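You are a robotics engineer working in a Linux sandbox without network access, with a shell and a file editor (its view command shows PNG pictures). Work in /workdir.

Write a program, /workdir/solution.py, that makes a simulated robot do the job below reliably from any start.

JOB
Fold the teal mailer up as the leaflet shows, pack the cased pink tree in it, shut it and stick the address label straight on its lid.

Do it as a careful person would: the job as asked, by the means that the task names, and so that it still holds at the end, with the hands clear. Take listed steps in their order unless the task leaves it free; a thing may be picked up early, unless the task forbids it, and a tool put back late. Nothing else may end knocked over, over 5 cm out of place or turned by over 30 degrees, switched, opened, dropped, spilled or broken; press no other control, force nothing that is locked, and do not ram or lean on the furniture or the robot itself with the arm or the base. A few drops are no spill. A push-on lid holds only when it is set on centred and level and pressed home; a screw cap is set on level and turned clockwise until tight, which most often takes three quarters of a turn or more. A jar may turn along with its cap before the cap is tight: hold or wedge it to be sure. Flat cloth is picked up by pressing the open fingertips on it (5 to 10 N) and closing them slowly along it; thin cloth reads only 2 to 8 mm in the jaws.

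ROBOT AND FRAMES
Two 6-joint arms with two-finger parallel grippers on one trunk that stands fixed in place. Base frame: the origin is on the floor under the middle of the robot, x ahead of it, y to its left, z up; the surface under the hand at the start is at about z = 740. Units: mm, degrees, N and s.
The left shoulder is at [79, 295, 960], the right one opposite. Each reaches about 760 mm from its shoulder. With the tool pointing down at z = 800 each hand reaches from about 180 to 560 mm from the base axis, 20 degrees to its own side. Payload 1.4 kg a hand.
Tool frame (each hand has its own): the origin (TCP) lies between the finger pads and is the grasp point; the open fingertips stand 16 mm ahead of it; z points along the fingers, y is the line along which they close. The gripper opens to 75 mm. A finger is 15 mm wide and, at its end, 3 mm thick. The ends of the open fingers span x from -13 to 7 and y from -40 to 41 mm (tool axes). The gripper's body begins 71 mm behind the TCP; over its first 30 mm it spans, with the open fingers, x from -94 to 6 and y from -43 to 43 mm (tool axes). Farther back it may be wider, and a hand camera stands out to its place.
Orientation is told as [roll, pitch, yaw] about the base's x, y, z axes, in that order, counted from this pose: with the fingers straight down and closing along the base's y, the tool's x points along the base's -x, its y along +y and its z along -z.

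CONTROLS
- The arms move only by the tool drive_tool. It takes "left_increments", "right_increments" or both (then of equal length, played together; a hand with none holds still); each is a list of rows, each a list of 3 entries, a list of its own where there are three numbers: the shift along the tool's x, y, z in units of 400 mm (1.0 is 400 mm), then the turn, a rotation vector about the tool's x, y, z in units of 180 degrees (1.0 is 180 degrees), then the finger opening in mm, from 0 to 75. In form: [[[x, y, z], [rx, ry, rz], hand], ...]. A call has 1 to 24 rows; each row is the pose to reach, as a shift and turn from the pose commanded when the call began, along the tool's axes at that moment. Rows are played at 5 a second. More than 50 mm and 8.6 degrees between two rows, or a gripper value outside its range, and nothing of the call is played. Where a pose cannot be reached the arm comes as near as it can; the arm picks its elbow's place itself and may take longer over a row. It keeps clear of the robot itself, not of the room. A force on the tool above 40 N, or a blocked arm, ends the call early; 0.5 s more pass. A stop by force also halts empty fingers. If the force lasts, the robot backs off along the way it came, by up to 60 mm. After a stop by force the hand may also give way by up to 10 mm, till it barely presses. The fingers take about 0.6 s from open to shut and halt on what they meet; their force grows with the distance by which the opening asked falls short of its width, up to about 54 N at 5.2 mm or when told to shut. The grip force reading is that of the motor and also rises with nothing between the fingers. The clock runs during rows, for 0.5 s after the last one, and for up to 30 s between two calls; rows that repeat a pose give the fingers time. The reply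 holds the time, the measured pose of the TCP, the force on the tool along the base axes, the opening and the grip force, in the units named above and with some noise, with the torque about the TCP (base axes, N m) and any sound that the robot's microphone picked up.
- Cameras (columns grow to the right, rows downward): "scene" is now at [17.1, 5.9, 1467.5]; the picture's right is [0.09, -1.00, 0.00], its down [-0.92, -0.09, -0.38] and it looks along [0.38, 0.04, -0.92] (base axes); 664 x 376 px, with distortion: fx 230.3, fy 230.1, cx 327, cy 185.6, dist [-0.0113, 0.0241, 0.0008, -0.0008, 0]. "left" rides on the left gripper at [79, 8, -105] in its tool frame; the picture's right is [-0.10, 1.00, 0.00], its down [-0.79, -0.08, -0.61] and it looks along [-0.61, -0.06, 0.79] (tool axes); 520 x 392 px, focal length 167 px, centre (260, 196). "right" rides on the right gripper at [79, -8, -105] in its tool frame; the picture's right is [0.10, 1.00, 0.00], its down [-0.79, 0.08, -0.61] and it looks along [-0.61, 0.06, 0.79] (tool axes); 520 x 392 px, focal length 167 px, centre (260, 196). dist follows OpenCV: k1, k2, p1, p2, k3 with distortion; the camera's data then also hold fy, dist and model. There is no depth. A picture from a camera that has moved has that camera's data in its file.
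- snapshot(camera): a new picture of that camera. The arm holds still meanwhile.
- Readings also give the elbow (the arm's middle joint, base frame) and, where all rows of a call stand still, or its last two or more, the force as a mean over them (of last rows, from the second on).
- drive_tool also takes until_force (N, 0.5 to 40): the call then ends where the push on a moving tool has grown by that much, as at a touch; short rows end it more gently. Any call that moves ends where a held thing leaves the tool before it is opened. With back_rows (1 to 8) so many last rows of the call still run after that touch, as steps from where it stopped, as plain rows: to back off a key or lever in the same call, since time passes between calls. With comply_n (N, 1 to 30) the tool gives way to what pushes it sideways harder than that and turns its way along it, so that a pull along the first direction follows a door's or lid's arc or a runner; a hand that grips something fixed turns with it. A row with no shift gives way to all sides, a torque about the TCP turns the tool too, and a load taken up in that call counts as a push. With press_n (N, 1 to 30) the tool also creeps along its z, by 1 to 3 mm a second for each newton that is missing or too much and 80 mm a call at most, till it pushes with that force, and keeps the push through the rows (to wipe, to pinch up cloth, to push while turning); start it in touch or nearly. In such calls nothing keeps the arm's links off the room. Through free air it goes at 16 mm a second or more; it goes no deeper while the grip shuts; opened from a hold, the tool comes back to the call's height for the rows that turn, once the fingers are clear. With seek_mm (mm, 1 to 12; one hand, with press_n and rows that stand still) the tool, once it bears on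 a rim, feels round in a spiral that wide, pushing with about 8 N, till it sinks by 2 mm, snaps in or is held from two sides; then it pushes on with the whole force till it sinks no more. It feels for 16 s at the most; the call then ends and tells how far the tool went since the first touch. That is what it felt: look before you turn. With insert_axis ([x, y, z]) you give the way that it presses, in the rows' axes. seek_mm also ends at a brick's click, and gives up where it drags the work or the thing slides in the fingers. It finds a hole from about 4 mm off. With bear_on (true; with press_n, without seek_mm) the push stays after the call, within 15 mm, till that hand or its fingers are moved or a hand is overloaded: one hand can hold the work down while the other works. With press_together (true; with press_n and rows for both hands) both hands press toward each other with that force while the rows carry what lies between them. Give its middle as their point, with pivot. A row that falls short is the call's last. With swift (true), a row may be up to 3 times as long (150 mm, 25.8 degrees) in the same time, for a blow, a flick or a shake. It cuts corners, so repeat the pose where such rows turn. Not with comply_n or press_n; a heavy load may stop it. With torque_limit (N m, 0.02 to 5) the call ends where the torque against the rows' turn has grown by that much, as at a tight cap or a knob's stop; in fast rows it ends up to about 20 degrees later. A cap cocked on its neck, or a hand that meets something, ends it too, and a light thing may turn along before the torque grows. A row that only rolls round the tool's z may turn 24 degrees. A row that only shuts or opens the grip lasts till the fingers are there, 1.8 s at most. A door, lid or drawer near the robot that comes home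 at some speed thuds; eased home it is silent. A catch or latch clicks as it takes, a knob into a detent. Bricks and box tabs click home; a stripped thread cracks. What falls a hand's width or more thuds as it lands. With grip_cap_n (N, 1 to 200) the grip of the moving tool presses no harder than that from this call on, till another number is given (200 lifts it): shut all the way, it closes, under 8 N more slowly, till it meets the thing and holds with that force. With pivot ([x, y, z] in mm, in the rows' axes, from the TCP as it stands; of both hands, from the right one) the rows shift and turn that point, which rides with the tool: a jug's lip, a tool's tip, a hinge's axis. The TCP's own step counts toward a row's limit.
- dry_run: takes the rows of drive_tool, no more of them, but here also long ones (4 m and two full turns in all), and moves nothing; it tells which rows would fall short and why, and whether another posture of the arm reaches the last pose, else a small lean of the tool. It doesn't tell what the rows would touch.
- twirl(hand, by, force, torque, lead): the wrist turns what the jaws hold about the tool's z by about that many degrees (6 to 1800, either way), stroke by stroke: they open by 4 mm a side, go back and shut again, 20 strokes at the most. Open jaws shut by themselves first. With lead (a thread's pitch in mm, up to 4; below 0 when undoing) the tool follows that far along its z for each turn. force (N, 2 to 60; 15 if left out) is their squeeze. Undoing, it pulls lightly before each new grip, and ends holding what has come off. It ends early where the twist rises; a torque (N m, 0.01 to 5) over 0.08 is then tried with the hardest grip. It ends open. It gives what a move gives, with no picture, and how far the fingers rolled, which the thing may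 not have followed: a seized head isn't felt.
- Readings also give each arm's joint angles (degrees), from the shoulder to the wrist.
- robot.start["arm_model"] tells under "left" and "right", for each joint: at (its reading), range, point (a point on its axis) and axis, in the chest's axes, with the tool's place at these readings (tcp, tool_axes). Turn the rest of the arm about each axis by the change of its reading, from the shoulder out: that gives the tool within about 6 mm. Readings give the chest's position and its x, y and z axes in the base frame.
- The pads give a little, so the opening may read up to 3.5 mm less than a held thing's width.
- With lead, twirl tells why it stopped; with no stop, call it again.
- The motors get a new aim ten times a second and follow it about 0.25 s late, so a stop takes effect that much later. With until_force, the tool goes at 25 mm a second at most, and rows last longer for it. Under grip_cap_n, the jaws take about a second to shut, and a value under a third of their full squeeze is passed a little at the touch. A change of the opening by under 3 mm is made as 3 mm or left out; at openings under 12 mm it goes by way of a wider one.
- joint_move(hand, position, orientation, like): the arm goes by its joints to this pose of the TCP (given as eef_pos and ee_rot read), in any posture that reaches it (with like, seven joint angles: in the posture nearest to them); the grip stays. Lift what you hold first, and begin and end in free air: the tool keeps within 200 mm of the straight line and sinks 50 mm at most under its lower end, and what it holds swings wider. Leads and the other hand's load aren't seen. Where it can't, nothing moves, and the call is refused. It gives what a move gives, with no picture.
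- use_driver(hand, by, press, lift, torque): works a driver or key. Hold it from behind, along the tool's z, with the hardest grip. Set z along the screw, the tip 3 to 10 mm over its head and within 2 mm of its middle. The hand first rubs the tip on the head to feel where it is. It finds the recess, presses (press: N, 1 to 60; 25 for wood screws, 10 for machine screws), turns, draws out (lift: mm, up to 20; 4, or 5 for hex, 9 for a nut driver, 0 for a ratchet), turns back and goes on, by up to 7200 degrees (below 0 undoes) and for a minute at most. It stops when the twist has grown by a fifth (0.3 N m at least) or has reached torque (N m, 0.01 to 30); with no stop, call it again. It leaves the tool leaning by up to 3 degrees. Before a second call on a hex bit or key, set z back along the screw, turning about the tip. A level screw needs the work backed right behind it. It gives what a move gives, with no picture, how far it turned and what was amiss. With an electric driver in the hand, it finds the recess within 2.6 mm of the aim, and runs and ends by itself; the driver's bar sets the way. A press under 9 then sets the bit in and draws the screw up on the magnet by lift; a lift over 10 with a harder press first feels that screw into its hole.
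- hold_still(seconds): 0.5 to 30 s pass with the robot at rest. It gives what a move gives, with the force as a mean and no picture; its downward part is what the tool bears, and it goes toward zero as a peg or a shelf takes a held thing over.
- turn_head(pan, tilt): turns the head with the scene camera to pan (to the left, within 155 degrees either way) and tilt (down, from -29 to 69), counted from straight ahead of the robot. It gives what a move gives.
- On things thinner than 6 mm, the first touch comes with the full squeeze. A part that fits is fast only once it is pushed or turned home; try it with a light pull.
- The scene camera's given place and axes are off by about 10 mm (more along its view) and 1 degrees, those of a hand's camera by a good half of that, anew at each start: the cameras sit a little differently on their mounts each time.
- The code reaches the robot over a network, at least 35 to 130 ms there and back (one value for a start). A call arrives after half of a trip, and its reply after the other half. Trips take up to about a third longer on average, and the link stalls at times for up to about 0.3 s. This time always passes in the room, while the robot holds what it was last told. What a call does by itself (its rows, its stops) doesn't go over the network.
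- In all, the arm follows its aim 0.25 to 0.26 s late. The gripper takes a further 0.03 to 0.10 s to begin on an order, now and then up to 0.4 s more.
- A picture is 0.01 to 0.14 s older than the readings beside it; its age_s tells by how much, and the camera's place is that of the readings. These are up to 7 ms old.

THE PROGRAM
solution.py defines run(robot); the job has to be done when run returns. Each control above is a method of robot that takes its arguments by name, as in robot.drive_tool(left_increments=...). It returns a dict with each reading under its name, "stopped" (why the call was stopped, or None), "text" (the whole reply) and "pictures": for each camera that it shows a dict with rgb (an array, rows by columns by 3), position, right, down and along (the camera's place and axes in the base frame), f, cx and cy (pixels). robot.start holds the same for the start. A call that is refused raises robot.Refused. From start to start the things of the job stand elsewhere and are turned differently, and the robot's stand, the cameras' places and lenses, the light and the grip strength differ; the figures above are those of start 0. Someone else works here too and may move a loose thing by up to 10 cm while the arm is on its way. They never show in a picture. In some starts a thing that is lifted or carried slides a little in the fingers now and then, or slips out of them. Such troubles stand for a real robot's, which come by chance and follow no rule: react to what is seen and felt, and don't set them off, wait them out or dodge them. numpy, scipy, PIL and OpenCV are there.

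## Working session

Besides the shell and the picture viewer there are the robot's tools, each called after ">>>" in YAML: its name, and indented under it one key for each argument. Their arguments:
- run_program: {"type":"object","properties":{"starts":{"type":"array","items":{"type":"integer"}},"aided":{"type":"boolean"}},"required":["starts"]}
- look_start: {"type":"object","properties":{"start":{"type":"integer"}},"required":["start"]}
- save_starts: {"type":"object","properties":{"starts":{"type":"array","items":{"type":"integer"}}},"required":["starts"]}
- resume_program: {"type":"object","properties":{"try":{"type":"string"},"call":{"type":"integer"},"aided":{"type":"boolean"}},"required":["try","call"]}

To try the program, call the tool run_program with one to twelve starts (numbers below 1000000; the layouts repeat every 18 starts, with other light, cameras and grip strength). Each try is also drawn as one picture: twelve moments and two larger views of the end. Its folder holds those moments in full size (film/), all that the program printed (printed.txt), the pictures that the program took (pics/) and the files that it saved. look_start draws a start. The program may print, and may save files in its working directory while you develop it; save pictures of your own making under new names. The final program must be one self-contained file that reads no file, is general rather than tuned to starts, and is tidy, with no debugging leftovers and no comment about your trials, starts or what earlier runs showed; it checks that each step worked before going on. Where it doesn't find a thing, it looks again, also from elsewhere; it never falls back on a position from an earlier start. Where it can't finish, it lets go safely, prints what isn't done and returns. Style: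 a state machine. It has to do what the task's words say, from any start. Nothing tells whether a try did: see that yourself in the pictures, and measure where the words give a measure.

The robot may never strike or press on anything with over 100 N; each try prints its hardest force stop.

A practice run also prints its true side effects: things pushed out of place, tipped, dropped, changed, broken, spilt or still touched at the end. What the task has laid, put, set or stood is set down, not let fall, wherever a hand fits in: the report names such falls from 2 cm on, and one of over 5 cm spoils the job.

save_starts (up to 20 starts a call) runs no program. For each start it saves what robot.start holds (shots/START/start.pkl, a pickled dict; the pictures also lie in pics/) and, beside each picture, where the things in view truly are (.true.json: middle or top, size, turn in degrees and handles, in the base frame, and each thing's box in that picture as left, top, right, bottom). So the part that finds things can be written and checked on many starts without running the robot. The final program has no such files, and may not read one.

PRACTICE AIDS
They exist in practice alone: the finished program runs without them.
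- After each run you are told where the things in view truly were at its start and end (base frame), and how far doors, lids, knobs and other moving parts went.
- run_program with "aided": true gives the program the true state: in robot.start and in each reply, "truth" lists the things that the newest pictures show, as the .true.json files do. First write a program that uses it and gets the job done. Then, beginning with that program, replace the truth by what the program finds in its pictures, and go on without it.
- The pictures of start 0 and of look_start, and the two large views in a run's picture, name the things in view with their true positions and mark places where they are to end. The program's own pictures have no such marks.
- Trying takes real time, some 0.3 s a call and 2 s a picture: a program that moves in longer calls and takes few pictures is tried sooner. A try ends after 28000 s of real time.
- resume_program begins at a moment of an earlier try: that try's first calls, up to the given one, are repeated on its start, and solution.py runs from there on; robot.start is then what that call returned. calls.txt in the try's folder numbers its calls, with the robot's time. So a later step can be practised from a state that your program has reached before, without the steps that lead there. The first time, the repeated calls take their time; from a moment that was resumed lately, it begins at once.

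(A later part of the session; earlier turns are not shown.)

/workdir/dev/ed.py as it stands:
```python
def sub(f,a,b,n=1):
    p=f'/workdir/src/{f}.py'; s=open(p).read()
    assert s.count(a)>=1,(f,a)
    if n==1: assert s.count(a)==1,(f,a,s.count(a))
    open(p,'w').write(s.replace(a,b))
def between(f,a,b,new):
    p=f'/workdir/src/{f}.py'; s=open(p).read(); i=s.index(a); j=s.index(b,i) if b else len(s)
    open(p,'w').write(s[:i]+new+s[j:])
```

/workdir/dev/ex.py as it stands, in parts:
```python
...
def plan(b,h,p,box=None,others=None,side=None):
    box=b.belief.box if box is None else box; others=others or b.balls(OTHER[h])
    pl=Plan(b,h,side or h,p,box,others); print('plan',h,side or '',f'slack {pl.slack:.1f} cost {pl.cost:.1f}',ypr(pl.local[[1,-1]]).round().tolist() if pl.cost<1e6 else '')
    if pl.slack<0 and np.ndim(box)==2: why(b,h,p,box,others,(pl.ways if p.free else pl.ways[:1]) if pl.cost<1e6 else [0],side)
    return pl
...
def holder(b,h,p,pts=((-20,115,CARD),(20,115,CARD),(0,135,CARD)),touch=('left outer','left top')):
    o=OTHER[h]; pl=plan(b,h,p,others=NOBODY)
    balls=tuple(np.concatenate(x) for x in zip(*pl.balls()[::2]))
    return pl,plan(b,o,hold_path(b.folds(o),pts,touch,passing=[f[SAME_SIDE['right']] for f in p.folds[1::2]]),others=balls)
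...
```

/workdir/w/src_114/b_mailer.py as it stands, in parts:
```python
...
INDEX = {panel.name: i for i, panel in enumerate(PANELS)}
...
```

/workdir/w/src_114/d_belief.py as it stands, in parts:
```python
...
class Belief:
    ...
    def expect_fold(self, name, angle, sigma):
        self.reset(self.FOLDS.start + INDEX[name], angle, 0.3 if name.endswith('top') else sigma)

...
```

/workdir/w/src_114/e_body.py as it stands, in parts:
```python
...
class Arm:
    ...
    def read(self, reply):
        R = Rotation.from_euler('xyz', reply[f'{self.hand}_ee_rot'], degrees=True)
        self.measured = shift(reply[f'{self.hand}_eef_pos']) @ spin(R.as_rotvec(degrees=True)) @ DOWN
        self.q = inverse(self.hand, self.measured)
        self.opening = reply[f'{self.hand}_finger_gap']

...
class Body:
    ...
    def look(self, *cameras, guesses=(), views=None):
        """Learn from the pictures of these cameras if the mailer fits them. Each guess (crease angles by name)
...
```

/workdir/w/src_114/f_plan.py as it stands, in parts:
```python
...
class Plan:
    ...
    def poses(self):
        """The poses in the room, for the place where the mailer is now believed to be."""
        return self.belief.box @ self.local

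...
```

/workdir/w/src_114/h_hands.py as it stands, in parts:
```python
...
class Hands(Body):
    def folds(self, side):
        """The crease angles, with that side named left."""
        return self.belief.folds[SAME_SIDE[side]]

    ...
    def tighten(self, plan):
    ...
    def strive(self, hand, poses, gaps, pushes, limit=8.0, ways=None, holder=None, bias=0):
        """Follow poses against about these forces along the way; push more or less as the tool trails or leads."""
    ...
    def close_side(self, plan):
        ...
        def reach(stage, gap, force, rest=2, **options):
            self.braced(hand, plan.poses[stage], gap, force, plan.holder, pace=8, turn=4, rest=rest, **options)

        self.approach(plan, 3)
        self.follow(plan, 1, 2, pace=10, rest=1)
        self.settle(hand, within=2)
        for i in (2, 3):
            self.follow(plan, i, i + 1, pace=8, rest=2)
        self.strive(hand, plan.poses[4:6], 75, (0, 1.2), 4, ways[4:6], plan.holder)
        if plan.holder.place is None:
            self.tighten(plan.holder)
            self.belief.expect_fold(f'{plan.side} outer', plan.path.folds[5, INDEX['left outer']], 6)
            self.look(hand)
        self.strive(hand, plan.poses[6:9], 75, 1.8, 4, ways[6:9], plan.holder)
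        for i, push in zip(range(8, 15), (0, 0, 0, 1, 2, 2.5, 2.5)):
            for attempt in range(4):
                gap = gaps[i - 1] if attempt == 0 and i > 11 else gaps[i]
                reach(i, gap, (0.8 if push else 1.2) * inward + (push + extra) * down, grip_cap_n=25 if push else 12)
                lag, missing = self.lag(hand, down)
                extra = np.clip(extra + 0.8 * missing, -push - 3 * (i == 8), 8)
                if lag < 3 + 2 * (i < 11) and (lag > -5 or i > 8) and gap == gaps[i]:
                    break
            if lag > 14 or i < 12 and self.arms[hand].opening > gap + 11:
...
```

View /workdir/w/v.png

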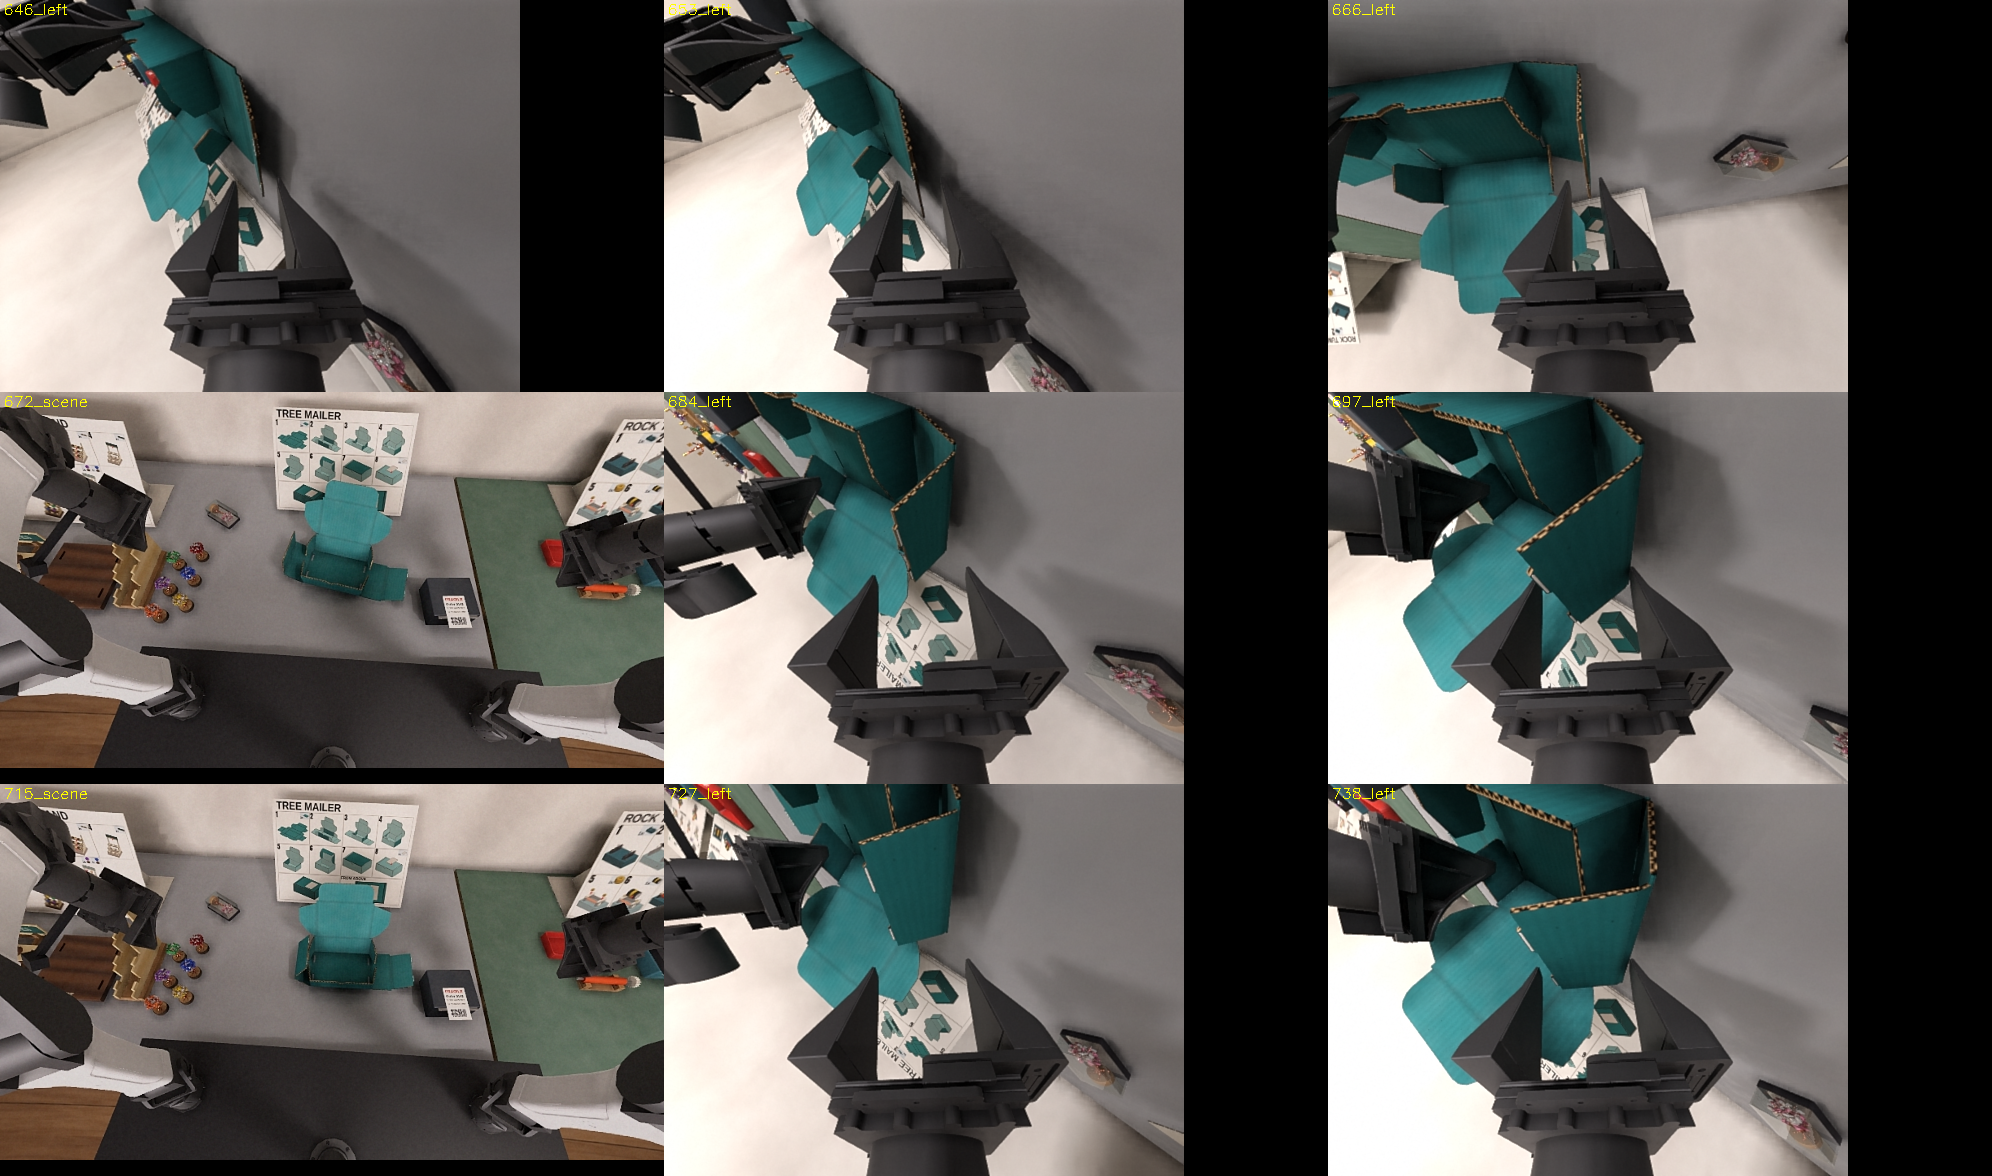

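```bash
cd /workdir; export OMP_NUM_THREADS=1 OPENBLAS_NUM_THREADS=1; for r in 113_start45 113_start47 113_start48 113_start49; do echo == $r; grep -A0 -n "close the left\|top of the left" runs/$r/printed.txt | cut -c1-260; done; python3 - <<'E'
import re
L=open('/workdir/runs/113_start48/log.txt').read().split('\n')
i=[k for k,l in enumerate(L) if l.startswith('##') and 'top of the left' in l][-1]
j=[k for k,l in enumerate(L) if l.startswith('##') and 'close the left' in l][0]
print('\n'.join(l[:170] for l in L[i:j+1] if 'travel' not in l))
E
```

```text
== 113_start45
65:749-789 [13] crease the top of the left side: True | front ?/81 lid ?/-4 tuck ?/4 Louter ?/25 Ltop ?/52 Linner 15/18 | box 455 42 -19 est 461 37 -20 155s 471M
--
68:789-859 [14] close the left side: True | front ?/89 back ?/86 lid ?/7 tuck ?/-2 Lfear 90/89 Lbear ?/89 Louter ?/90 Ltop 80/80 Linner ?/100 Lwing ?/4 Rbear ?/92 Rinner ?/29 Rwing ?/9 | box 443 45 -14 est 449 39 -14 193s 471M
== 113_start47
40:472-513 [13] crease the top of the left side: True | front ?/82 Louter ?/26 Ltop ?/67 Linner ?/5 | box 413 -78 -35 est 413 -70 -34 149s 466M
--
43:513-582 [14] close the left side: True | back ?/85 Lfear ?/96 Lbear ?/81 Louter ?/88 Ltop ?/80 Linner ?/99 Rfear ?/71 | box 408 -72 -32 est 408 -64 -32 214s 466M
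== 113_start48
47:544-603 [13] crease the top of the left side: True | front ?/81 Louter ?/22 Ltop 60/67 Linner 17/13 | box 435 104 11 est 441 96 10 187s 459M
--
49:603-673 [14] close the left side: True | back ?/93 Lfear 90/88 Lbear ?/89 Louter ?/89 Ltop 79/80 Linner ?/100 Rfear ?/79 Rbear ?/98 | box 430 96 14 est 437 88 13 222s 459M
== 113_start49
40:530-568 [13] crease the top of the left side: True | front ?/81 Louter ?/23 Ltop ?/67 Linner ?/10 | box 426 -22 -20 est 419 -20 -20 139s 466M
--
44:568-626 [14] close the left side: True | front ?/89 back ?/87 lid ?/6 Lfear ?/90 Lbear ?/90 Louter ?/89 Ltop ?/80 Linner ?/100 Rbear ?/95 Rinner 25/30 Rwing 0/4 | box 407 -19 -11 est 400 -18 -11 181s 466M
## 603 crease the top of the left side True
605 LOOK right 0.74 250 0.7s front 81/83 back 61/63 lid 0/-4 Lfear 81/74 Lbear 76/79 Louter ?/21 Ltop ?/67 Linner ?/10 Lwing ?/5 Rfear 75/76 Rbear 75/75 Rinner 25/26 box 
606 r [25.8 -109.4 100.9] err [-1.9 -4.9 -0.4] rot [-0 0 -0] F [10 6 2] gap 26>26.5 0N settle<approach
607 r [27.6 -103.9 103.1] err [-0.2 0.5 1.8] rot [0 -0 0] F [20 11 4] gap 26>26.5 0N settle<approach
608 r [26.5 -104.4 102.6] err [-1.3 0.0 1.3] rot [0 -0 -0] F [26 13 4] gap 26>26.5 0N settle<approach
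609 r [41.9 -99.4 62.4] err [-0.9 -3.7 2.6] rot [-0 -0 -0] F [17 9 0] gap 26>26.5 0N take_card<hold
610 r [41.9 -99.3 62.5] err [-0.8 -3.5 2.7] rot [0 -0 -0] F [17 9 0] gap 12>11.6 0N take_card<hold
611 r [44.0 -98.4 63.0] err [1.3 -2.6 3.2] rot [0 -0 -0] F [14 8 0] gap 0>1.9 60N take_card<hold
614 LOOK left 0.78 417 1.5s front ?/80 back 61/59 Lfear 81/79 Lbear 76/79 Louter 23/22 Ltop 60/67 Linner 17/10 Rfear 75/94 Rbear 75/72 Rinner 25/29 box 444 92 10
615 l [-20.6 178.5 66.8] err [-0.6 1.8 -3.9] rot [-0 1 -0] F [-3 -4 3] gap 75>74.8 0N settle<approach
616 l [-18.6 176.2 69.3] err [1.4 -0.4 -1.5] rot [0 -0 -0] F [-7 -4 6] gap 75>74.8 0N settle<approach
617 l [-21.2 144.0 30.8] err [-1.2 0.2 -3.5] rot [-0 1 -0] F [-6 -2 3] gap 75>74.8 0N close_side<fold
618 l [-21.0 144.3 31.2] err [-1.0 0.4 -3.1] rot [0 0 0] F [-5 -1 7] gap 75>74.8 0N settle<close_side
619 l [-19.6 143.4 35.1] err [0.5 -0.4 0.7] rot [-0 -0 0] F [-4 0 6] gap 75>74.8 0N settle<close_side
620 l [-21.5 149.0 24.1] err [-1.5 1.6 -4.4] rot [0 0 -0] F [-4 -2 4] gap 75>74.8 0N close_side<fold
621 l [-21.0 136.1 12.3] err [-0.9 1.5 -3.5] rot [-0 0 -0] F [-4 -3 4] gap 75>74.8 0N close_side<fold
622 l [-19.2 127.0 21.9] err [0.9 1.3 -1.9] rot [-0 0 -0] F [-5 -3 5] gap 75>74.8 0N strive<close_side
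623 l [-19.6 115.8 38.3] err [0.4 -1.2 -0.5] rot [-1 0 -0] F [-3 -2 6] gap 75>74.8 0N strive<close_side
624 r [20.0 -99.2 54.2] err [2.0 -3.5 8.2] rot [1 -1 -1] F [5 6 -3] gap 0>1.9 60N tighten<close_side
625 r [15.5 -100.5 48.4] err [-2.4 -4.7 2.5] rot [2 1 -1] F [7 7 -12] gap 0>2.2 60N bear<tighten
626 LOOK left 0.63 294 2.9s front ?/85 back ?/86 tuck ?/8 Lfear 81/122 Lbear 76/78 Louter 25/27 Ltop 60/67 Linner 17/7 Lwing 6/8 Rfear 75/68 Rbear 78/101 Rinner 25/36 Rwi
627 r [14.9 -86.3 48.6] err [-2.5 -4.2 2.7] rot [2 1 -1] F [6 8 -12] gap 0>2.2 60N strive<close_side
627 l [-23.3 125.5 33.3] err [-3.2 20.0 -16.3] rot [4 2 2] F [-2 -7 7] gap 75>75.1 2N strive<close_side
628 r [14.8 -85.5 48.6] err [-2.5 -3.3 2.6] rot [1 0 -1] F [7 10 -11] gap 0>1.9 60N strive<close_side
628 l [-23.7 103.0 49.6] err [-3.5 -3.1 0.0] rot [-1 0 -1] F [-1 -3 4] gap 75>74.8 1N strive<close_side
629 r [14.7 -85.3 48.4] err [-2.6 -3.1 2.5] rot [1 0 -1] F [7 9 -11] gap 0>1.9 60N strive<close_side
629 l [-27.0 88.9 53.9] err [-6.8 -5.4 -1.7] rot [-1 1 -2] F [-3 -4 5] gap 75>74.8 1N strive<close_side
630 r [14.5 -85.5 48.2] err [-2.8 -3.2 2.3] rot [1 -0 -0] F [9 10 -11] gap 0>1.9 60N strive<close_side
630 l [-28.0 79.2 53.6] err [-7.7 -1.5 -4.1] rot [-0 1 -1] F [1 -5 2] gap 75>74.8 2N strive<close_side
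631 r [12.4 -86.2 45.6] err [-4.9 -4.0 -0.3] rot [0 0 -0] F [9 8 -11] gap 0>2.7 11N reach<close_side
631 l [-26.3 80.3 53.7] err [-5.7 -0.2 -3.9] rot [-0 1 -1] F [-1 -3 2] gap 75>74.8 0N reach<close_side
632 r [12.5 -87.0 45.6] err [-4.7 -4.7 -0.2] rot [0 0 -0] F [9 8 -11] gap 0>2.7 12N reach<close_side
632 l [-22.2 87.8 47.5] err [0.5 -2.4 -0.8] rot [-1 -0 -1] F [-4 -1 4] gap 48>54.0 0N reach<close_side
633 r [12.4 -87.2 45.5] err [-4.7 -4.9 -0.3] rot [-0 0 -0] F [9 8 -11] gap 0>2.7 11N reach<close_side
633 l [-23.1 89.5 44.9] err [-0.6 -0.9 -2.0] rot [-1 0 -0] F [0 -3 1] gap 46>45.1 1N reach<close_side
634 r [12.8 -87.6 45.1] err [-4.4 -5.3 -0.7] rot [-0 0 -0] F [7 6 -11] gap 0>2.4 23N reach<close_side
634 l [-22.0 90.4 44.7] err [0.6 0.1 -0.6] rot [-1 -0 -0] F [3 -6 -1] gap 46>45.1 1N reach<close_side
635 r [12.8 -87.6 45.1] err [-4.4 -5.3 -0.6] rot [-0 0 -0] F [7 6 -11] gap 0>2.4 22N reach<close_side
635 l [-19.4 91.0 36.4] err [2.9 -2.5 4.1] rot [-1 -1 -0] F [3 -3 -5] gap 46>45.1 1N reach<close_side
636 r [12.7 -87.7 45.1] err [-4.4 -5.4 -0.6] rot [-0 0 -0] F [7 6 -11] gap 0>2.4 23N reach<close_side
636 l [-20.4 93.5 32.7] err [1.9 -0.0 0.4] rot [-1 -0 -0] F [1 -3 -4] gap 39>37.5 2N reach<close_side
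637 r [12.8 -87.6 45.1] err [-4.3 -5.2 -0.6] rot [-0 0 -0] F [7 6 -11] gap 0>2.4 22N reach<close_side
637 l [-19.9 94.7 23.1] err [2.4 -3.9 -0.2] rot [-1 -0 -0] F [0 -1 -4] gap 39>37.5 1N reach<close_side
638 r [12.8 -87.7 45.1] err [-4.3 -5.3 -0.5] rot [-0 0 -1] F [7 6 -11] gap 0>2.4 23N reach<close_side
638 l [-21.1 98.3 20.3] err [1.2 -0.4 -3.0] rot [-1 -0 0] F [0 -2 -2] gap 29>28.1 2N reach<close_side
639 r [12.8 -87.7 45.1] err [-4.3 -5.3 -0.5] rot [-0 0 -1] F [7 6 -11] gap 0>2.4 22N reach<close_side
639 l [-21.4 102.5 20.4] err [0.9 -4.6 -2.9] rot [-2 -0 0] F [5 -7 -2] gap 29>28.1 2N reach<close_side
640 r [12.9 -88.0 45.1] err [-4.1 -5.6 -0.4] rot [-0 0 -1] F [7 6 -11] gap 0>2.4 23N reach<close_side
640 l [-21.4 106.4 21.1] err [0.9 -0.7 -2.2] rot [-1 -0 1] F [2 -4 -1] gap 20>20.0 9N reach<close_side
641 r [13.4 -89.1 44.8] err [-3.5 -6.7 -0.8] rot [-0 0 -1] F [6 5 -10] gap 0>2.4 22N reach<close_side
641 l [-20.7 107.4 19.4] err [1.4 -2.6 -4.3] rot [-1 -0 0] F [-1 -0 2] gap 22>21.3 6N reach<close_side
642 l [-21.2 109.3 20.4] err [0.9 -0.7 -3.4] rot [-2 -0 2] F [1 -3 0] gap 0>11.9 17N close_side<fold
643 r [11.4 -83.7 44.9] err [-5.5 -1.3 -0.6] rot [0 1 1] F [6 5 -11] gap 0>2.4 22N reach<close_side
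643 l [-19.5 118.4 14.4] err [2.1 11.7 -8.2] rot [3 -1 1] F [-5 4 8] gap 0>10.5 24N reach<close_side
644 l [-19.6 118.4 14.4] err [2.0 11.7 -8.2] rot [3 -1 1] F [-5 4 8] gap 0>10.5 24N close_side<fold
645 r [10.8 -82.5 44.9] err [-6.1 0.0 -0.6] rot [0 1 1] F [6 4 -11] gap 0>2.4 22N reach<close_side
645 l [-26.6 117.9 16.9] err [-2.9 4.7 -16.4] rot [-1 1 2] F [-2 -4 -6] gap 0>9.2 11N reach<close_side
646 r [11.0 -82.6 44.9] err [-5.9 -0.1 -0.6] rot [0 1 1] F [6 4 -10] gap 0>2.4 23N reach<close_side
646 l [-26.9 119.3 21.4] err [-2.7 2.6 -16.8] rot [-4 1 5] F [3 -11 -13] gap 0>14.3 15N reach<close_side
647 l [-31.5 123.3 12.7] err [-4.6 4.0 -8.6] rot [0 1 0] F [0 -2 3] gap 22>21.3 0N close_side<fold
648 r [11.1 -82.6 44.9] err [-5.8 -0.1 -0.5] rot [0 1 1] F [6 4 -10] gap 0>2.4 22N reach<close_side
648 l [-30.4 119.7 13.9] err [-6.3 4.3 -9.8] rot [0 2 0] F [-2 1 4] gap 22>21.3 0N reach<close_side
649 l [-28.5 117.9 17.1] err [-4.4 2.5 -6.6] rot [-1 1 2] F [0 -2 1] gap 0>11.3 18N close_side<fold
650 r [8.5 -77.5 44.7] err [-8.3 5.0 -0.6] rot [1 1 2] F [7 4 -11] gap 0>2.4 22N reach<close_side
650 l [-27.3 127.9 10.7] err [-4.0 16.8 -11.9] rot [5 0 1] F [-3 3 9] gap 0>10.0 26N reach<close_side
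651 l [-27.3 128.1 10.7] err [-4.0 17.0 -11.9] rot [5 0 1] F [-3 3 9] gap 0>10.0 26N close_side<fold
652 r [8.2 -77.0 44.7] err [-8.6 5.6 -0.6] rot [1 1 2] F [7 4 -11] gap 0>2.4 23N reach<close_side
652 l [-38.5 123.7 9.6] err [-11.9 4.4 -23.7] rot [-1 3 2] F [-1 -3 -0] gap 0>9.2 20N reach<close_side
653 r [9.7 -82.0 44.6] err [-7.0 0.6 -0.7] rot [-0 1 1] F [6 4 -11] gap 0>2.4 22N reach<close_side
653 l [-36.1 118.9 13.7] err [-9.3 -3.3 -24.5] rot [-6 3 5] F [-1 -6 -10] gap 0>14.0 15N reach<close_side
654 l [-39.0 120.6 8.4] err [-2.9 1.7 -5.3] rot [-0 0 -0] F [2 -3 2] gap 22>21.1 0N close_side<fold
655 r [9.8 -82.0 44.7] err [-6.9 0.6 -0.6] rot [-0 1 1] F [7 4 -11] gap 0>2.4 23N reach<close_side
655 l [-34.2 120.2 13.3] err [-8.9 4.2 -10.5] rot [0 2 -0] F [-1 0 3] gap 22>21.1 0N reach<close_side
656 l [-29.4 117.5 17.5] err [-4.1 1.5 -6.3] rot [-2 1 3] F [0 -4 0] gap 0>10.0 20N close_side<fold
657 r [8.8 -78.8 44.7] err [-7.9 3.8 -0.6] rot [1 1 2] F [6 4 -11] gap 0>2.4 23N reach<close_side
657 l [-27.6 126.2 10.7] err [-3.4 15.0 -11.8] rot [5 0 1] F [-6 5 9] gap 0>10.5 23N reach<close_side
658 l [-27.7 126.3 10.7] err [-3.5 15.1 -11.8] rot [5 0 1] F [-6 5 9] gap 0>10.5 23N close_side<fold
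659 r [8.1 -77.9 44.8] err [-8.6 4.7 -0.5] rot [1 1 2] F [7 5 -11] gap 0>2.4 22N reach<close_side
659 l [-37.6 123.2 9.7] err [-11.2 5.2 -23.6] rot [-1 3 2] F [-3 -2 -1] gap 0>9.2 17N reach<close_side
660 r [9.6 -82.0 44.5] err [-7.1 0.6 -0.7] rot [0 1 1] F [7 5 -11] gap 0>2.4 23N reach<close_side
660 l [-37.4 119.3 13.5] err [-10.5 -1.9 -24.7] rot [-6 3 6] F [1 -10 -11] gap 0>13.2 21N reach<close_side
661 l [-39.2 121.2 8.2] err [-1.7 1.9 -5.3] rot [-0 0 -0] F [1 -2 2] gap 22>21.6 0N close_side<fold
662 l [-39.0 121.0 7.9] err [0.2 -0.2 -0.4] rot [-0 -0 -0] F [1 -1 -1] gap 22>21.6 0N close_side<fold
663 l [-38.9 122.7 8.2] err [0.3 1.4 -0.0] rot [-0 -0 -0] F [2 -3 -1] gap 24>24.6 0N close_side<fold
664 r [9.7 -82.2 44.6] err [-6.9 0.4 -0.6] rot [0 1 1] F [7 5 -11] gap 0>2.4 23N close_side<fold
664 l [-26.0 107.5 137.2] err [-0.4 0.6 -3.1] rot [-0 0 -1] F [3 -5 4] gap 66>66.4 0N close_side<fold
665 LOOK left 0.72 261 2.3s front 84/84 back 91/92 tuck 0/8 Lfear ?/89 Lbear ?/90 Louter ?/90 Ltop 78/80 Linner ?/96 Lwing 5/10 Rfear 75/68 Rbear 78/100 Rinner 25/32 Rwin
667 r [12.6 -95.4 45.4] err [-1.2 -0.6 1.0] rot [-0 0 0] F [0 1 -0] gap 0>2.4 23N release<leave
668 r [11.3 -97.7 44.8] err [-2.6 -3.0 0.4] rot [0 0 0] F [5 4 -1] gap 26>26.5 0N release<leave
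669 r [-17.8 -105.8 77.0] err [0.4 -3.8 1.9] rot [0 -0 -0] F [1 3 -1] gap 26>26.5 0N release<leave
673 LOOK scene left right 0.78 948 14.1s front ?/83 back ?/93 Lfear 90/88 Lbear ?/89 Louter ?/89 Ltop 79/80 Linner ?/100 Lwing 5/7 Rfear ?/79 Rbear ?/98 Rinner ?/27 box 4
## 673 close the left side True
```

```bash
cd /workdir/dev; export OMP_NUM_THREADS=1 OPENBLAS_NUM_THREADS=1; python3 - <<'E'
from ed import *
sub('h_hands',"""        self.strive(hand, plan.poses[4:6], 75, (0, 1.2), 4, ways[4:6], plan.holder)
        if plan.holder.place is None:
            self.tighten(plan.holder)
            self.belief.expect_fold(f'{plan.side} outer', plan.path.folds[5, INDEX['left outer']], 6)
            self.look(hand)
        self.strive(hand, plan.poses[6:9], 75, 1.8, 4, ways[6:9], plan.holder)
""","""        slopes = plan.path.folds[:, INDEX['left outer']]
        steep = np.clip(np.argmax(slopes > 52), 5, 7)
        for i, push in zip(range(4, 9), (0, 1.2, 1.8, 1.8, 1.8)):
            self.strive(hand, plan.poses[i:i + 1], 75, push, 4, ways[i:i + 1], plan.holder)
            if i == steep and plan.holder.place is None:
                self.tighten(plan.holder)
                self.belief.expect_fold(f'{plan.side} outer', slopes[i], 6)
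                self.look(hand)
""")
E
grep -n "def strive" -A18 ../src/h_hands.py | head -30; cat ../src/e_body.py
```

```text
129:    def strive(self, hand, poses, gaps, pushes, limit=8.0, ways=None, holder=None, bias=0):
130-        """Follow poses against about these forces along the way; push more or less as the tool trails or leads."""
131-        arm, extra = self.arms[hand], 0.0
132-        if ways is None:
133-            ways = unit(np.diff(apply(np.concatenate([[self.aim(hand)], poses]), arm.contact), axis=0))
134-        steps = list(zip(poses, np.broadcast_to(gaps, len(poses)), np.broadcast_to(pushes, len(poses)), ways))
135-        for i, (pose, gap, push, way) in enumerate(steps):
136-            for _ in range(4):
137-                force = np.clip(push + extra, -1, limit)
138-                self.braced(hand, pose, gap, force * way + bias, holder, pace=10, turn=4, rest=1)
139-                lag, missing = self.lag(hand, way)
140-                extra = np.clip(extra + 0.8 * missing, -1 - push, limit - push)
141-                if lag < (4.5 if i < len(steps) - 1 else 1.2) or force == limit:
142-                    break
143-            if norm(apply(self.aim(hand), arm.contact) - apply(self.tool(hand), arm.contact)) > 30:
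144-                raise Trouble(f'the {hand} hand is caught')
145-
146-    def drag(self, plans, boxes):
147-        """Slide the mailer through these poses under a fingertip of each hand. The tips slip a little,
from contextlib import suppress
from copy import deepcopy
from functools import partial
from operator import attrgetter
from scipy.sparse import csgraph, csr_array
from scipy.spatial.distance import cdist
from dd_room import *

# ---------------------------------------------------------------------------
# Moving the arms to true poses, and looking
# ---------------------------------------------------------------------------

RAISED = np.array([-20, -5, 90, 75, 90, 0.0])   # joint angles of an arm that is high over the table


class Trouble(Exception):
    """A step has not gone as it should."""


class Slip(Trouble):
    """What a hand held has left it."""


class Stroke:
    """Poses for a tool to pass, with its opening and the force that its point `at` exerts at each."""

    def __init__(self, poses, gap=None, force=(0, 0, 0), at=None):
        self.poses, self.at = np.reshape(poses, (-1, 4, 4)), at
        self.gaps = None if gap is None else np.broadcast_to(gap, len(self.poses))
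        self.forces = np.broadcast_to(force, (len(self.poses), 3))

    def end(self):
        return Stroke(self.poses[-1], None if self.gaps is None else self.gaps[-1], self.forces[-1], self.at)


class Arm:
    def __init__(self, hand, start):
        self.hand, self.gap, self.held, self.contact = hand, 75.0, np.zeros((0, 4)), TIP
        self.read(start)
        self.adopt()
        self.given_mount = inv(self.measured) @ View(start['pictures'][hand]).given
        self.mount = self.given_mount

    def read(self, reply):
        R = Rotation.from_euler('xyz', reply[f'{self.hand}_ee_rot'], degrees=True)
        self.measured = shift(reply[f'{self.hand}_eef_pos']) @ spin(R.as_rotvec(degrees=True)) @ DOWN
        self.q = inverse(self.hand, self.measured)
        self.opening = reply[f'{self.hand}_finger_gap']

    def adopt(self):
        """Take the measured pose as the commanded one."""
        self.command, self.goal, self.force, self.lead = self.measured, self.q, np.zeros(3), np.zeros(6)

    @property
    def load(self):
        """Torques of the motors beyond the arm's weight."""
        return STIFFNESS * np.radians(inverse(self.hand, self.command) - self.q)

    def lead_rows(self, goals):
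        """How far each joint's command has to be ahead of it, against friction."""
        leads = []
        for step in np.diff(np.vstack([self.goal, goals]), axis=0):
            moving = abs(step) > 0.02
            self.lead = np.where(moving, np.clip(self.lead + 2 * step, -FRICTION, FRICTION), self.lead)
            leads.append(self.lead)
        return np.array(leads)


def loaded(hand, q, contact, force):
    """The joint commands with which a point of the tool exerts a force while the arm stands at q."""
    torques = (levers(hand, q, apply(forward(hand, q), contact)) @ force[..., None])[..., 0]
    return q + torques * (FLEX + np.degrees(1 / STIFFNESS))


def joined(ball_sets):
    return tuple(np.concatenate(part) for part in zip(*ball_sets))


def ball_distance(points, centres, radii):
    flat = points.reshape(-1, 3)
    parts = np.array_split(flat, 1 + len(flat) * len(radii) // 10 ** 6)
    return np.concatenate([(cdist(part, centres) - radii).min(1) for part in parts]).reshape(points.shape[:-1])


def row_count(A, B, pace, turn):
    return int(np.ceil(max(norm(B[:3, 3] - A[:3, 3]) / pace, norm(rotvec(inv(A) @ B)) / turn, 1e-6)))


class Body:
    """The robot together with what is believed about it and the mailer."""

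    def __init__(self, robot):
        self.robot, self.belief, self.room = robot, Belief(), None
        self.arms = {hand: Arm(hand, robot.start) for hand in SIDE}
        self.random, self.clicked = np.random.default_rng(0), False
        self.shunned, self.mishaps = [], []   # poses of a hand and spots of the mailer with which the present job failed

    def call(self, control, **arguments):
        try:
            reply = getattr(self.robot, control)(**arguments)
        except self.robot.Refused as refusal:
            raise Trouble(f'{control} was refused: {refusal}')
        if 'time_s' in reply:
            for arm in self.arms.values():
                arm.read(reply)
        self.clicked |= any(line.startswith('heard') and 'click' in line for line in reply['text'].splitlines())
        return reply

    def tool(self, hand):
        arm = self.arms[hand]
        return self.belief.tool(hand, arm.q, arm.load)

    def aim(self, hand):
        return self.belief.tool(hand, self.arms[hand].goal)

    def balls_at(self, hand, q, gap, load=0):
        """Balls that cover an arm and what it holds."""
        (centres, radii), held = self.belief.balls(hand, q, gap, load), self.arms[hand].held
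        return np.concatenate([centres, carry(self.belief.tool(hand, q, load), held[:, :3])], -2), np.r_[radii, held[:, 3]]

    def balls(self, hand):
        arm = self.arms[hand]
        return self.balls_at(hand, arm.q, max(arm.opening, 0), arm.load)

    def wait(self, seconds):
        for part in np.diff(np.linspace(0, seconds, int(np.ceil(seconds / 30)) + 1)):
            self.call('hold_still', seconds=float(part))

    def play(self, tracks, rest=0, **options):
        """Play rows of (joint goals, openings, forces) for one hand or both; returns the replies' text."""
        commands, gaps = {}, {}
        for hand, (goals, openings, forces) in tracks.items():
            arm = self.arms[hand]
            q = loaded(hand, goals, arm.contact, forces) + arm.lead_rows(goals)
            commands[hand] = np.concatenate([[arm.command], forward(hand, np.clip(q, Q_MIN + 1, Q_MAX - 1))])
            gaps[hand] = np.clip(openings, 0, 75)
            arm.goal, arm.gap, arm.force = goals[-1], gaps[hand][-1], forces[-1]
        rows = []
        for i in range(len(goals)):
            count = max(row_count(C[i], C[i + 1], 48, 8.4) for C in commands.values())
            rows += [{hand: (blend(C[i], C[i + 1], (k + 1) / count), gaps[hand][i]) for hand, C in commands.items()}
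                     for k in range(count)]
        rows += rest * rows[-1:]
        text = ''
        for first in range(0, len(rows), 24):
            chunk = rows[first:first + 24]
            for hand in tracks:
                steps = inv(self.arms[hand].command) @ np.array([row[hand][0] for row in chunk])
                options[f'{hand}_increments'] = [
                    [(step[:3, 3] / 400).tolist(), (rotvec(step) / 180).tolist(), float(row[hand][1])]
                    for step, row in zip(steps, chunk)]
            reply = self.call('drive_tool', **options)
            text += reply['text']
            if reply['stopped'] or 'out of reach' in reply['text']:
                for hand in tracks:
                    self.arms[hand].adopt()
                reason = reply['stopped'] or 'out of reach'
                raise (Slip if 'left the tool' in reason else Trouble)(f'a move ended early: {reason}')
            for hand in tracks:
                self.arms[hand].command = chunk[-1][hand][0]
        return text

    def move(self, strokes, sliding=False, **options):
        """Move the tools along straight lines through the poses of their strokes. Where card is meant to be
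        sliding in the fingers, a stop for that is passed over."""
        for _ in range(4 * sliding):
            with suppress(Slip):
                return self.trace(strokes, **options)
            strokes = {hand: stroke.end() for hand, stroke in strokes.items()}
        return self.trace(strokes, **options)

    def trace(self, strokes, pace=20, turn=5, rest=0, **options):
        keys = {}
        for hand, stroke in strokes.items():
            arm = self.arms[hand]
            arm.contact = arm.contact if stroke.at is None else stroke.at
            gaps = np.full(len(stroke.poses), arm.gap) if stroke.gaps is None else stroke.gaps
            keys[hand] = (np.concatenate([[self.aim(hand)], stroke.poses]), np.r_[arm.gap, gaps],
                          np.vstack([arm.force, stroke.forces]))
        parts = {hand: [] for hand in keys}
        for i in range(len(stroke.poses)):
            count = max(max(row_count(poses[i], poses[i + 1], pace, turn), int(norm(forces[i + 1] - forces[i]) / 5))
                        for poses, _, forces in keys.values())
            t = np.arange(1, count + 1) / count
            for hand, (poses, gaps, forces) in keys.items():
                goals = self.belief.joints(hand, blend(poses[i], poses[i + 1], t))
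                if joint_margin(goals).min() < -6:
                    raise Trouble(f'the {hand} hand cannot follow its path')
                parts[hand].append((goals, gaps[i] + t * (gaps[i + 1] - gaps[i]),
                                    forces[i] + t[:, None] * (forces[i + 1] - forces[i])))
        return self.play({hand: [np.concatenate(p) for p in zip(*parts[hand])] for hand in parts}, rest, **options)

    def go(self, hand, poses, gap=None, force=(0, 0, 0), at=None, **options):
        return self.move({hand: Stroke(poses, gap, force, at)}, **options)

    def can_take(self, hand, pose, force):
        """Tells if the command for a pose and a force stays within the joints' range and off the trunk."""
        command = loaded(hand, self.belief.joints(hand, pose), TIP, force)
        return joint_margin(command) > 1.5 and (off_trunk(arm_balls(hand, command, 0)[0]) - RADII).min() > BERTH - 4

    def grip(self, hand, gap, rest=3, **options):
        arm = self.arms[hand]
        return self.play({hand: (arm.goal[None], np.array([gap]), arm.force[None])}, rest, **options)

    def settle(self, hand, pose=None, within=0.8):
        """In free air, trim the command until the fingertips are where they should be."""
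        arm = self.arms[hand]
        if pose is not None:
            self.go(hand, pose, rest=1)
        for _ in range(4):
            if norm(apply(arm.measured, TIP) - apply(forward(hand, arm.goal), TIP)) < within:
                return
            miss = arm.goal - arm.q
            arm.lead = np.clip(arm.lead + miss + 0.5 * FRICTION * np.sign(miss) * (abs(miss) > 0.08), -1.2, 1.2)
            self.grip(hand, arm.gap, rest=1)

    def distances(self, centres, others):
        """Distances of points from the things on the table, the table, the trunk and the other arm's balls."""
        table = centres[..., 2] - TABLE
        things = self.room.obstacles(centres) if self.room else table
        return things, table, off_trunk(centres) - BERTH / 2, ball_distance(centres, *others) - 10

    def clearance(self, hand, q, gap):
        """Distances of an arm at the readings q from the mailer, and those other distances."""
        centres, radii = self.balls_at(hand, q, gap)
        card = card_distance(self.belief.box @ folded(self.belief.folds), centres).min(0)
        return (np.stack([card, *self.distances(centres, self.balls(OTHER[hand]))], -2) - radii).min(-1)

    def free_way(self, hand, start, end, gap):
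        """Joint angles that lead through free air from one posture to another, by a road map whose roads are
        checked as they are needed. Near its ends the way may be about as tight as they are."""
        ends = np.array([start, end])
        tight, tools = np.minimum(self.clearance(hand, ends, gap), 25), self.belief.tool(hand, ends)
        marks = np.array([TIP, WRIST_CENTRE])

        def lack(q):
            if not len(q):
                return np.zeros(0)
            away = norm(carry(self.belief.tool(hand, q), marks)[:, None] - carry(tools, marks)).mean(-1)
            needed = np.minimum((tight + away[..., None] / 8).min(1) - 3, 22)
            return np.maximum((needed - self.clearance(hand, q, gap)).max(1), -joint_margin(q))

        def road(a, b):
            return np.linspace(a, b, int(abs(b - a).max() / 1.5) + 2)[1:]

        if lack(road(start, end)).max() <= 0:
            return road(start, end)
        height, lean = grid((15, 40, 90, 150), (0, 0.5, 1)).T[..., None]
        above = shift(0, 0, (1 - lean) * height) @ tools @ shift(0, 0, -lean * height)
        share = np.array([0.15, 0.3, 0.6, 1])[:, None, None]
        nodes = np.vstack([ends, *self.belief.joints(hand, above), *(ends + share * (RAISED - ends)),
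                           *(ends + share * (RAISED - ends) * (0, 1, 1, 1, 0, 0))])
        for allowed in (0, 0, 0, 3, 6, 12):
            nodes = nodes[(lack(nodes) <= allowed) | (np.arange(len(nodes)) < 2)]
            nodes = nodes[np.r_[:min(len(nodes), 40), max(len(nodes) - 40, 40):len(nodes)]]
            lengths, checked = cdist(*2 * [nodes * (1, 1, 1, 0.6, 0.6, 0.4)]) ** 1.2 + 8, set()
            first, second = np.triu_indices(len(nodes), 1)
            for t in (0.5, 0.25, 0.75):
                free = lack(nodes[first] + t * (nodes[second] - nodes[first])) <= allowed
                lengths[first[~free], second[~free]] = lengths[second[~free], first[~free]] = 0
                first, second = first[free], second[free]
            for _ in range(100):
                before, chain = csgraph.dijkstra(lengths, indices=1, return_predecessors=True)[1], [0]
                while chain[-1] not in (1, -9999):
                    chain.append(before[chain[-1]])
                if chain[-1] != 1:
                    break
                for a, b in zip(chain, chain[1:]):
                    if (a, b) not in checked and lack(road(nodes[a], nodes[b])).max() > allowed:
                        lengths[a, b] = lengths[b, a] = 0
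                        break
                    checked.add((a, b))
                else:
                    return np.vstack([road(nodes[a], nodes[b]) for a, b in zip(chain, chain[1:])])
            seeds = ends[self.random.integers(2, size=80)]
            seeds += self.random.random((80, 1)) ** 2 * (nodes[self.random.integers(len(nodes), size=80)] - seeds)
            steps = self.random.normal((0, -0.4, -0.4, 0, 0, 0), 1, seeds.shape) * self.random.uniform(2, 15, (80, 1))
            nodes = np.vstack([nodes, seeds + steps])
        raise Trouble(f'no free way for the {hand} hand')

    def travel(self, hand, pose, gap=None):
        """Take a hand through free air to a pose, slowly where it passes near things."""
        arm = self.arms[hand]
        gap = arm.gap if gap is None else gap
        start, end = arm.goal, self.belief.joints(hand, pose)
        if joint_margin(end) < 0:
            raise Trouble(f'the {hand} hand cannot reach its place')
        if gap < arm.gap - 3:
            self.grip(hand, gap, rest=2)
        q = self.free_way(hand, start, end, arm.opening if len(arm.held) else arm.gap)
        tools = forward(hand, np.vstack([start, q]))
        haste = np.clip(self.clearance(hand, q, arm.gap)[:, :2].min(1) / 45, 0.3, 1)
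        effort = np.cumsum(np.maximum(norm(np.diff(tools[:, :3, 3], axis=0)) / 36,
                                      norm(rotvec(inv(tools[:-1]) @ tools[1:])) / 8) / haste)
        marks = np.linspace(0, effort[-1], int(effort[-1]) + 2)[1:]
        q = vec(*[np.interp(marks, np.r_[0, effort], column) for column in np.vstack([start, q]).T])
        self.play({hand: (q, np.full(len(q), arm.gap), np.zeros((len(q), 3)))}, rest=1)
        if gap != arm.gap:
            self.grip(hand, gap, rest=2)

    def snapshot(self, camera):
        return View(self.call('snapshot', camera=camera)['pictures'][camera])

    def camera(self, name, view, x=None):
        """The true pose of the camera that took a picture just now."""
        if name == 'scene':
            return self.belief.scene(view.given, x)
        arm = self.arms[name]
        return self.belief.tool(name, inverse(name, view.given @ inv(arm.given_mount)), arm.load, x) @ arm.mount

    def both_arms(self):
        return joined(map(self.balls, SIDE))

    def sight(self, name, view):
        riding = np.concatenate([np.full(len(self.balls(hand)[1]), hand == name) for hand in SIDE])
        return view, partial(self.camera, name, view), np.repeat((0.3, 0.03) if name == 'scene' else (0.7, 0.15), 3), riding

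    def look(self, *cameras, guesses=(), views=None):
        """Learn from the pictures of these cameras if the mailer fits them. Each guess (crease angles by name)
        is tried too. A poor fit is tried again with more doubt. A panel that is not seen is sought, if a guess
        names it or all cameras are looking."""
        views = views or {name: self.snapshot(name) for name in cameras}
        sights, balls, belief = [self.sight(*item) for item in views.items()], self.both_arms(), self.belief
        belief.doubt()

        def attempt(guess, doubt=0, first=None, handicap=8):
            trial = deepcopy(belief)
            trial.doubt(doubt)
            trial.x = trial.x if first is None else first.copy()
            for crease, angle in guess.items():
                trial.expect_fold(crease, angle, 7)
            for _ in range(3):
                fit = trial.fit(sights, balls)
                moved, trial.x = abs(fit.x - trial.x).max(), fit.x
                if moved < 3:
                    break
            fit.merit -= handicap
            return fit

        by_merit = attrgetter('merit')
        best = max([attempt({}, handicap=0), *map(attempt, guesses)], key=by_merit)
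        for doubt in (6, 15, 40):
            if best.share < 0.72:
                best = max(best, attempt({}, doubt, handicap=20), key=by_merit)
        named = np.array([len(views) > 2 or any(panel.name in guess for guess in guesses) for panel in PANELS])
        sought = belief.locked | (abs(belief.folds) < 2) | ~named
        while best.share > 0.35 and sought.sum() < len(PANELS) and (suspects := best.suspects(~sought)):
            sought[suspects[0]] = True
            angle = best.scan(suspects[0])
            if abs(angle - best.folds[suspects[0]]) > 5:
                best = max(best, attempt({PANELS[suspects[0]].name: angle}, 2, best.x, 14), key=by_merit)
        if best.good:
            belief.x, belief.P = best.x, best.P
        return best
```

```bash
cd /workdir/dev; export OMP_NUM_THREADS=1 OPENBLAS_NUM_THREADS=1; python3 - <<'E'
from ed import *
between('h_hands',"        slopes = plan.path.folds[:, INDEX['left outer']]\n","        for i, push in zip(range(8, 15)","""        slopes, pushes = plan.path.folds[:, INDEX['left outer']], np.r_[5 * [0], 1.2, 3 * [1.8]]
        steep = np.clip(np.argmax(slopes > 52), 5, 7) + 1
        self.strive(hand, plan.poses[4:steep], 75, pushes[4:steep], 4, ways[4:steep], plan.holder)
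        if plan.holder.place is None:
            self.tighten(plan.holder)
            self.belief.expect_fold(f'{plan.side} outer', slopes[steep - 1], 6)
            self.look(hand)
        self.strive(hand, plan.poses[steep:9], 75, pushes[steep:], 4, ways[steep:9], plan.holder)
""")
E
grep -n "def close_side" -A32 ../src/h_hands.py; cat ed.py; (timeout 500 bash mall.sh 8; python3 ms.py 8)
```

```text
275:    def close_side(self, plan):
276-        """Tells if the tabs have clicked home. A wall that is brought upright sets its ear down on the side,
277-        which has to be steep by then, or it locks under the ear."""
278-        hand, gaps, ways = plan.hand, plan.path.gaps, self.tangents(plan, 'left outer')
279-        inward, down, extra = ways[8], pressing(1), 0.0
280-
281-        def reach(stage, gap, force, rest=2, **options):
282-            self.braced(hand, plan.poses[stage], gap, force, plan.holder, pace=8, turn=4, rest=rest, **options)
283-
284-        self.approach(plan, 3)
285-        self.follow(plan, 1, 2, pace=10, rest=1)
286-        self.settle(hand, within=2)
287-        for i in (2, 3):
288-            self.follow(plan, i, i + 1, pace=8, rest=2)
289-        slopes, pushes = plan.path.folds[:, INDEX['left outer']], np.r_[5 * [0], 1.2, 3 * [1.8]]
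290-        steep = np.clip(np.argmax(slopes > 52), 5, 7) + 1
291-        self.strive(hand, plan.poses[4:steep], 75, pushes[4:steep], 4, ways[4:steep], plan.holder)
292-        if plan.holder.place is None:
293-            self.tighten(plan.holder)
294-            self.belief.expect_fold(f'{plan.side} outer', slopes[steep - 1], 6)
295-            self.look(hand)
296-        self.strive(hand, plan.poses[steep:9], 75, pushes[steep:], 4, ways[steep:9], plan.holder)
297-        for i, push in zip(range(8, 15), (0, 0, 0, 1, 2, 2.5, 2.5)):
298-            for attempt in range(4):
299-                gap = gaps[i - 1] if attempt == 0 and i > 11 else gaps[i]
300-                reach(i, gap, (0.8 if push else 1.2) * inward + (push + extra) * down, grip_cap_n=25 if push else 12)
301-                lag, missing = self.lag(hand, down)
302-                extra = np.clip(extra + 0.8 * missing, -push - 3 * (i == 8), 8)
303-                if lag < 3 + 2 * (i < 11) and (lag > -5 or i > 8) and gap == gaps[i]:
304-                    break
305-            if lag > 14 or i < 12 and self.arms[hand].opening > gap + 11:
306-                raise Trouble('the side is jammed')
307-        for squeeze in (14, 10, 18):
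def sub(f,a,b,n=1):
    p=f'/workdir/src/{f}.py'; s=open(p).read()
    assert s.count(a)>=1,(f,a)
    if n==1: assert s.count(a)==1,(f,a,s.count(a))
    open(p,'w').write(s.replace(a,b))
def between(f,a,b,new):
    p=f'/workdir/src/{f}.py'; s=open(p).read(); i=s.index(a); j=s.index(b,i) if b else len(s)
    open(p,'w').write(s[:i]+new+s[j:])
L8 [5]F >[460 -20 50][8][9] [10]T fold in the left front ear: no free way for the left hand >[400 20 -10][11][12][13][14] >[420 40 10][16][17] >[340 -140 30][19][20][21][22] >[400 -140 50][23][24][25][26] The mailer is folded, packed, shut and labelled.
```

```bash
cd /workdir; cp -r src w/src_115; cd dev; python3 -c "import h; h.sol('job')"; cat ../solution.py
```

```text
import sys; sys.path.insert(0,'/workdir/dev')
from job import run
```

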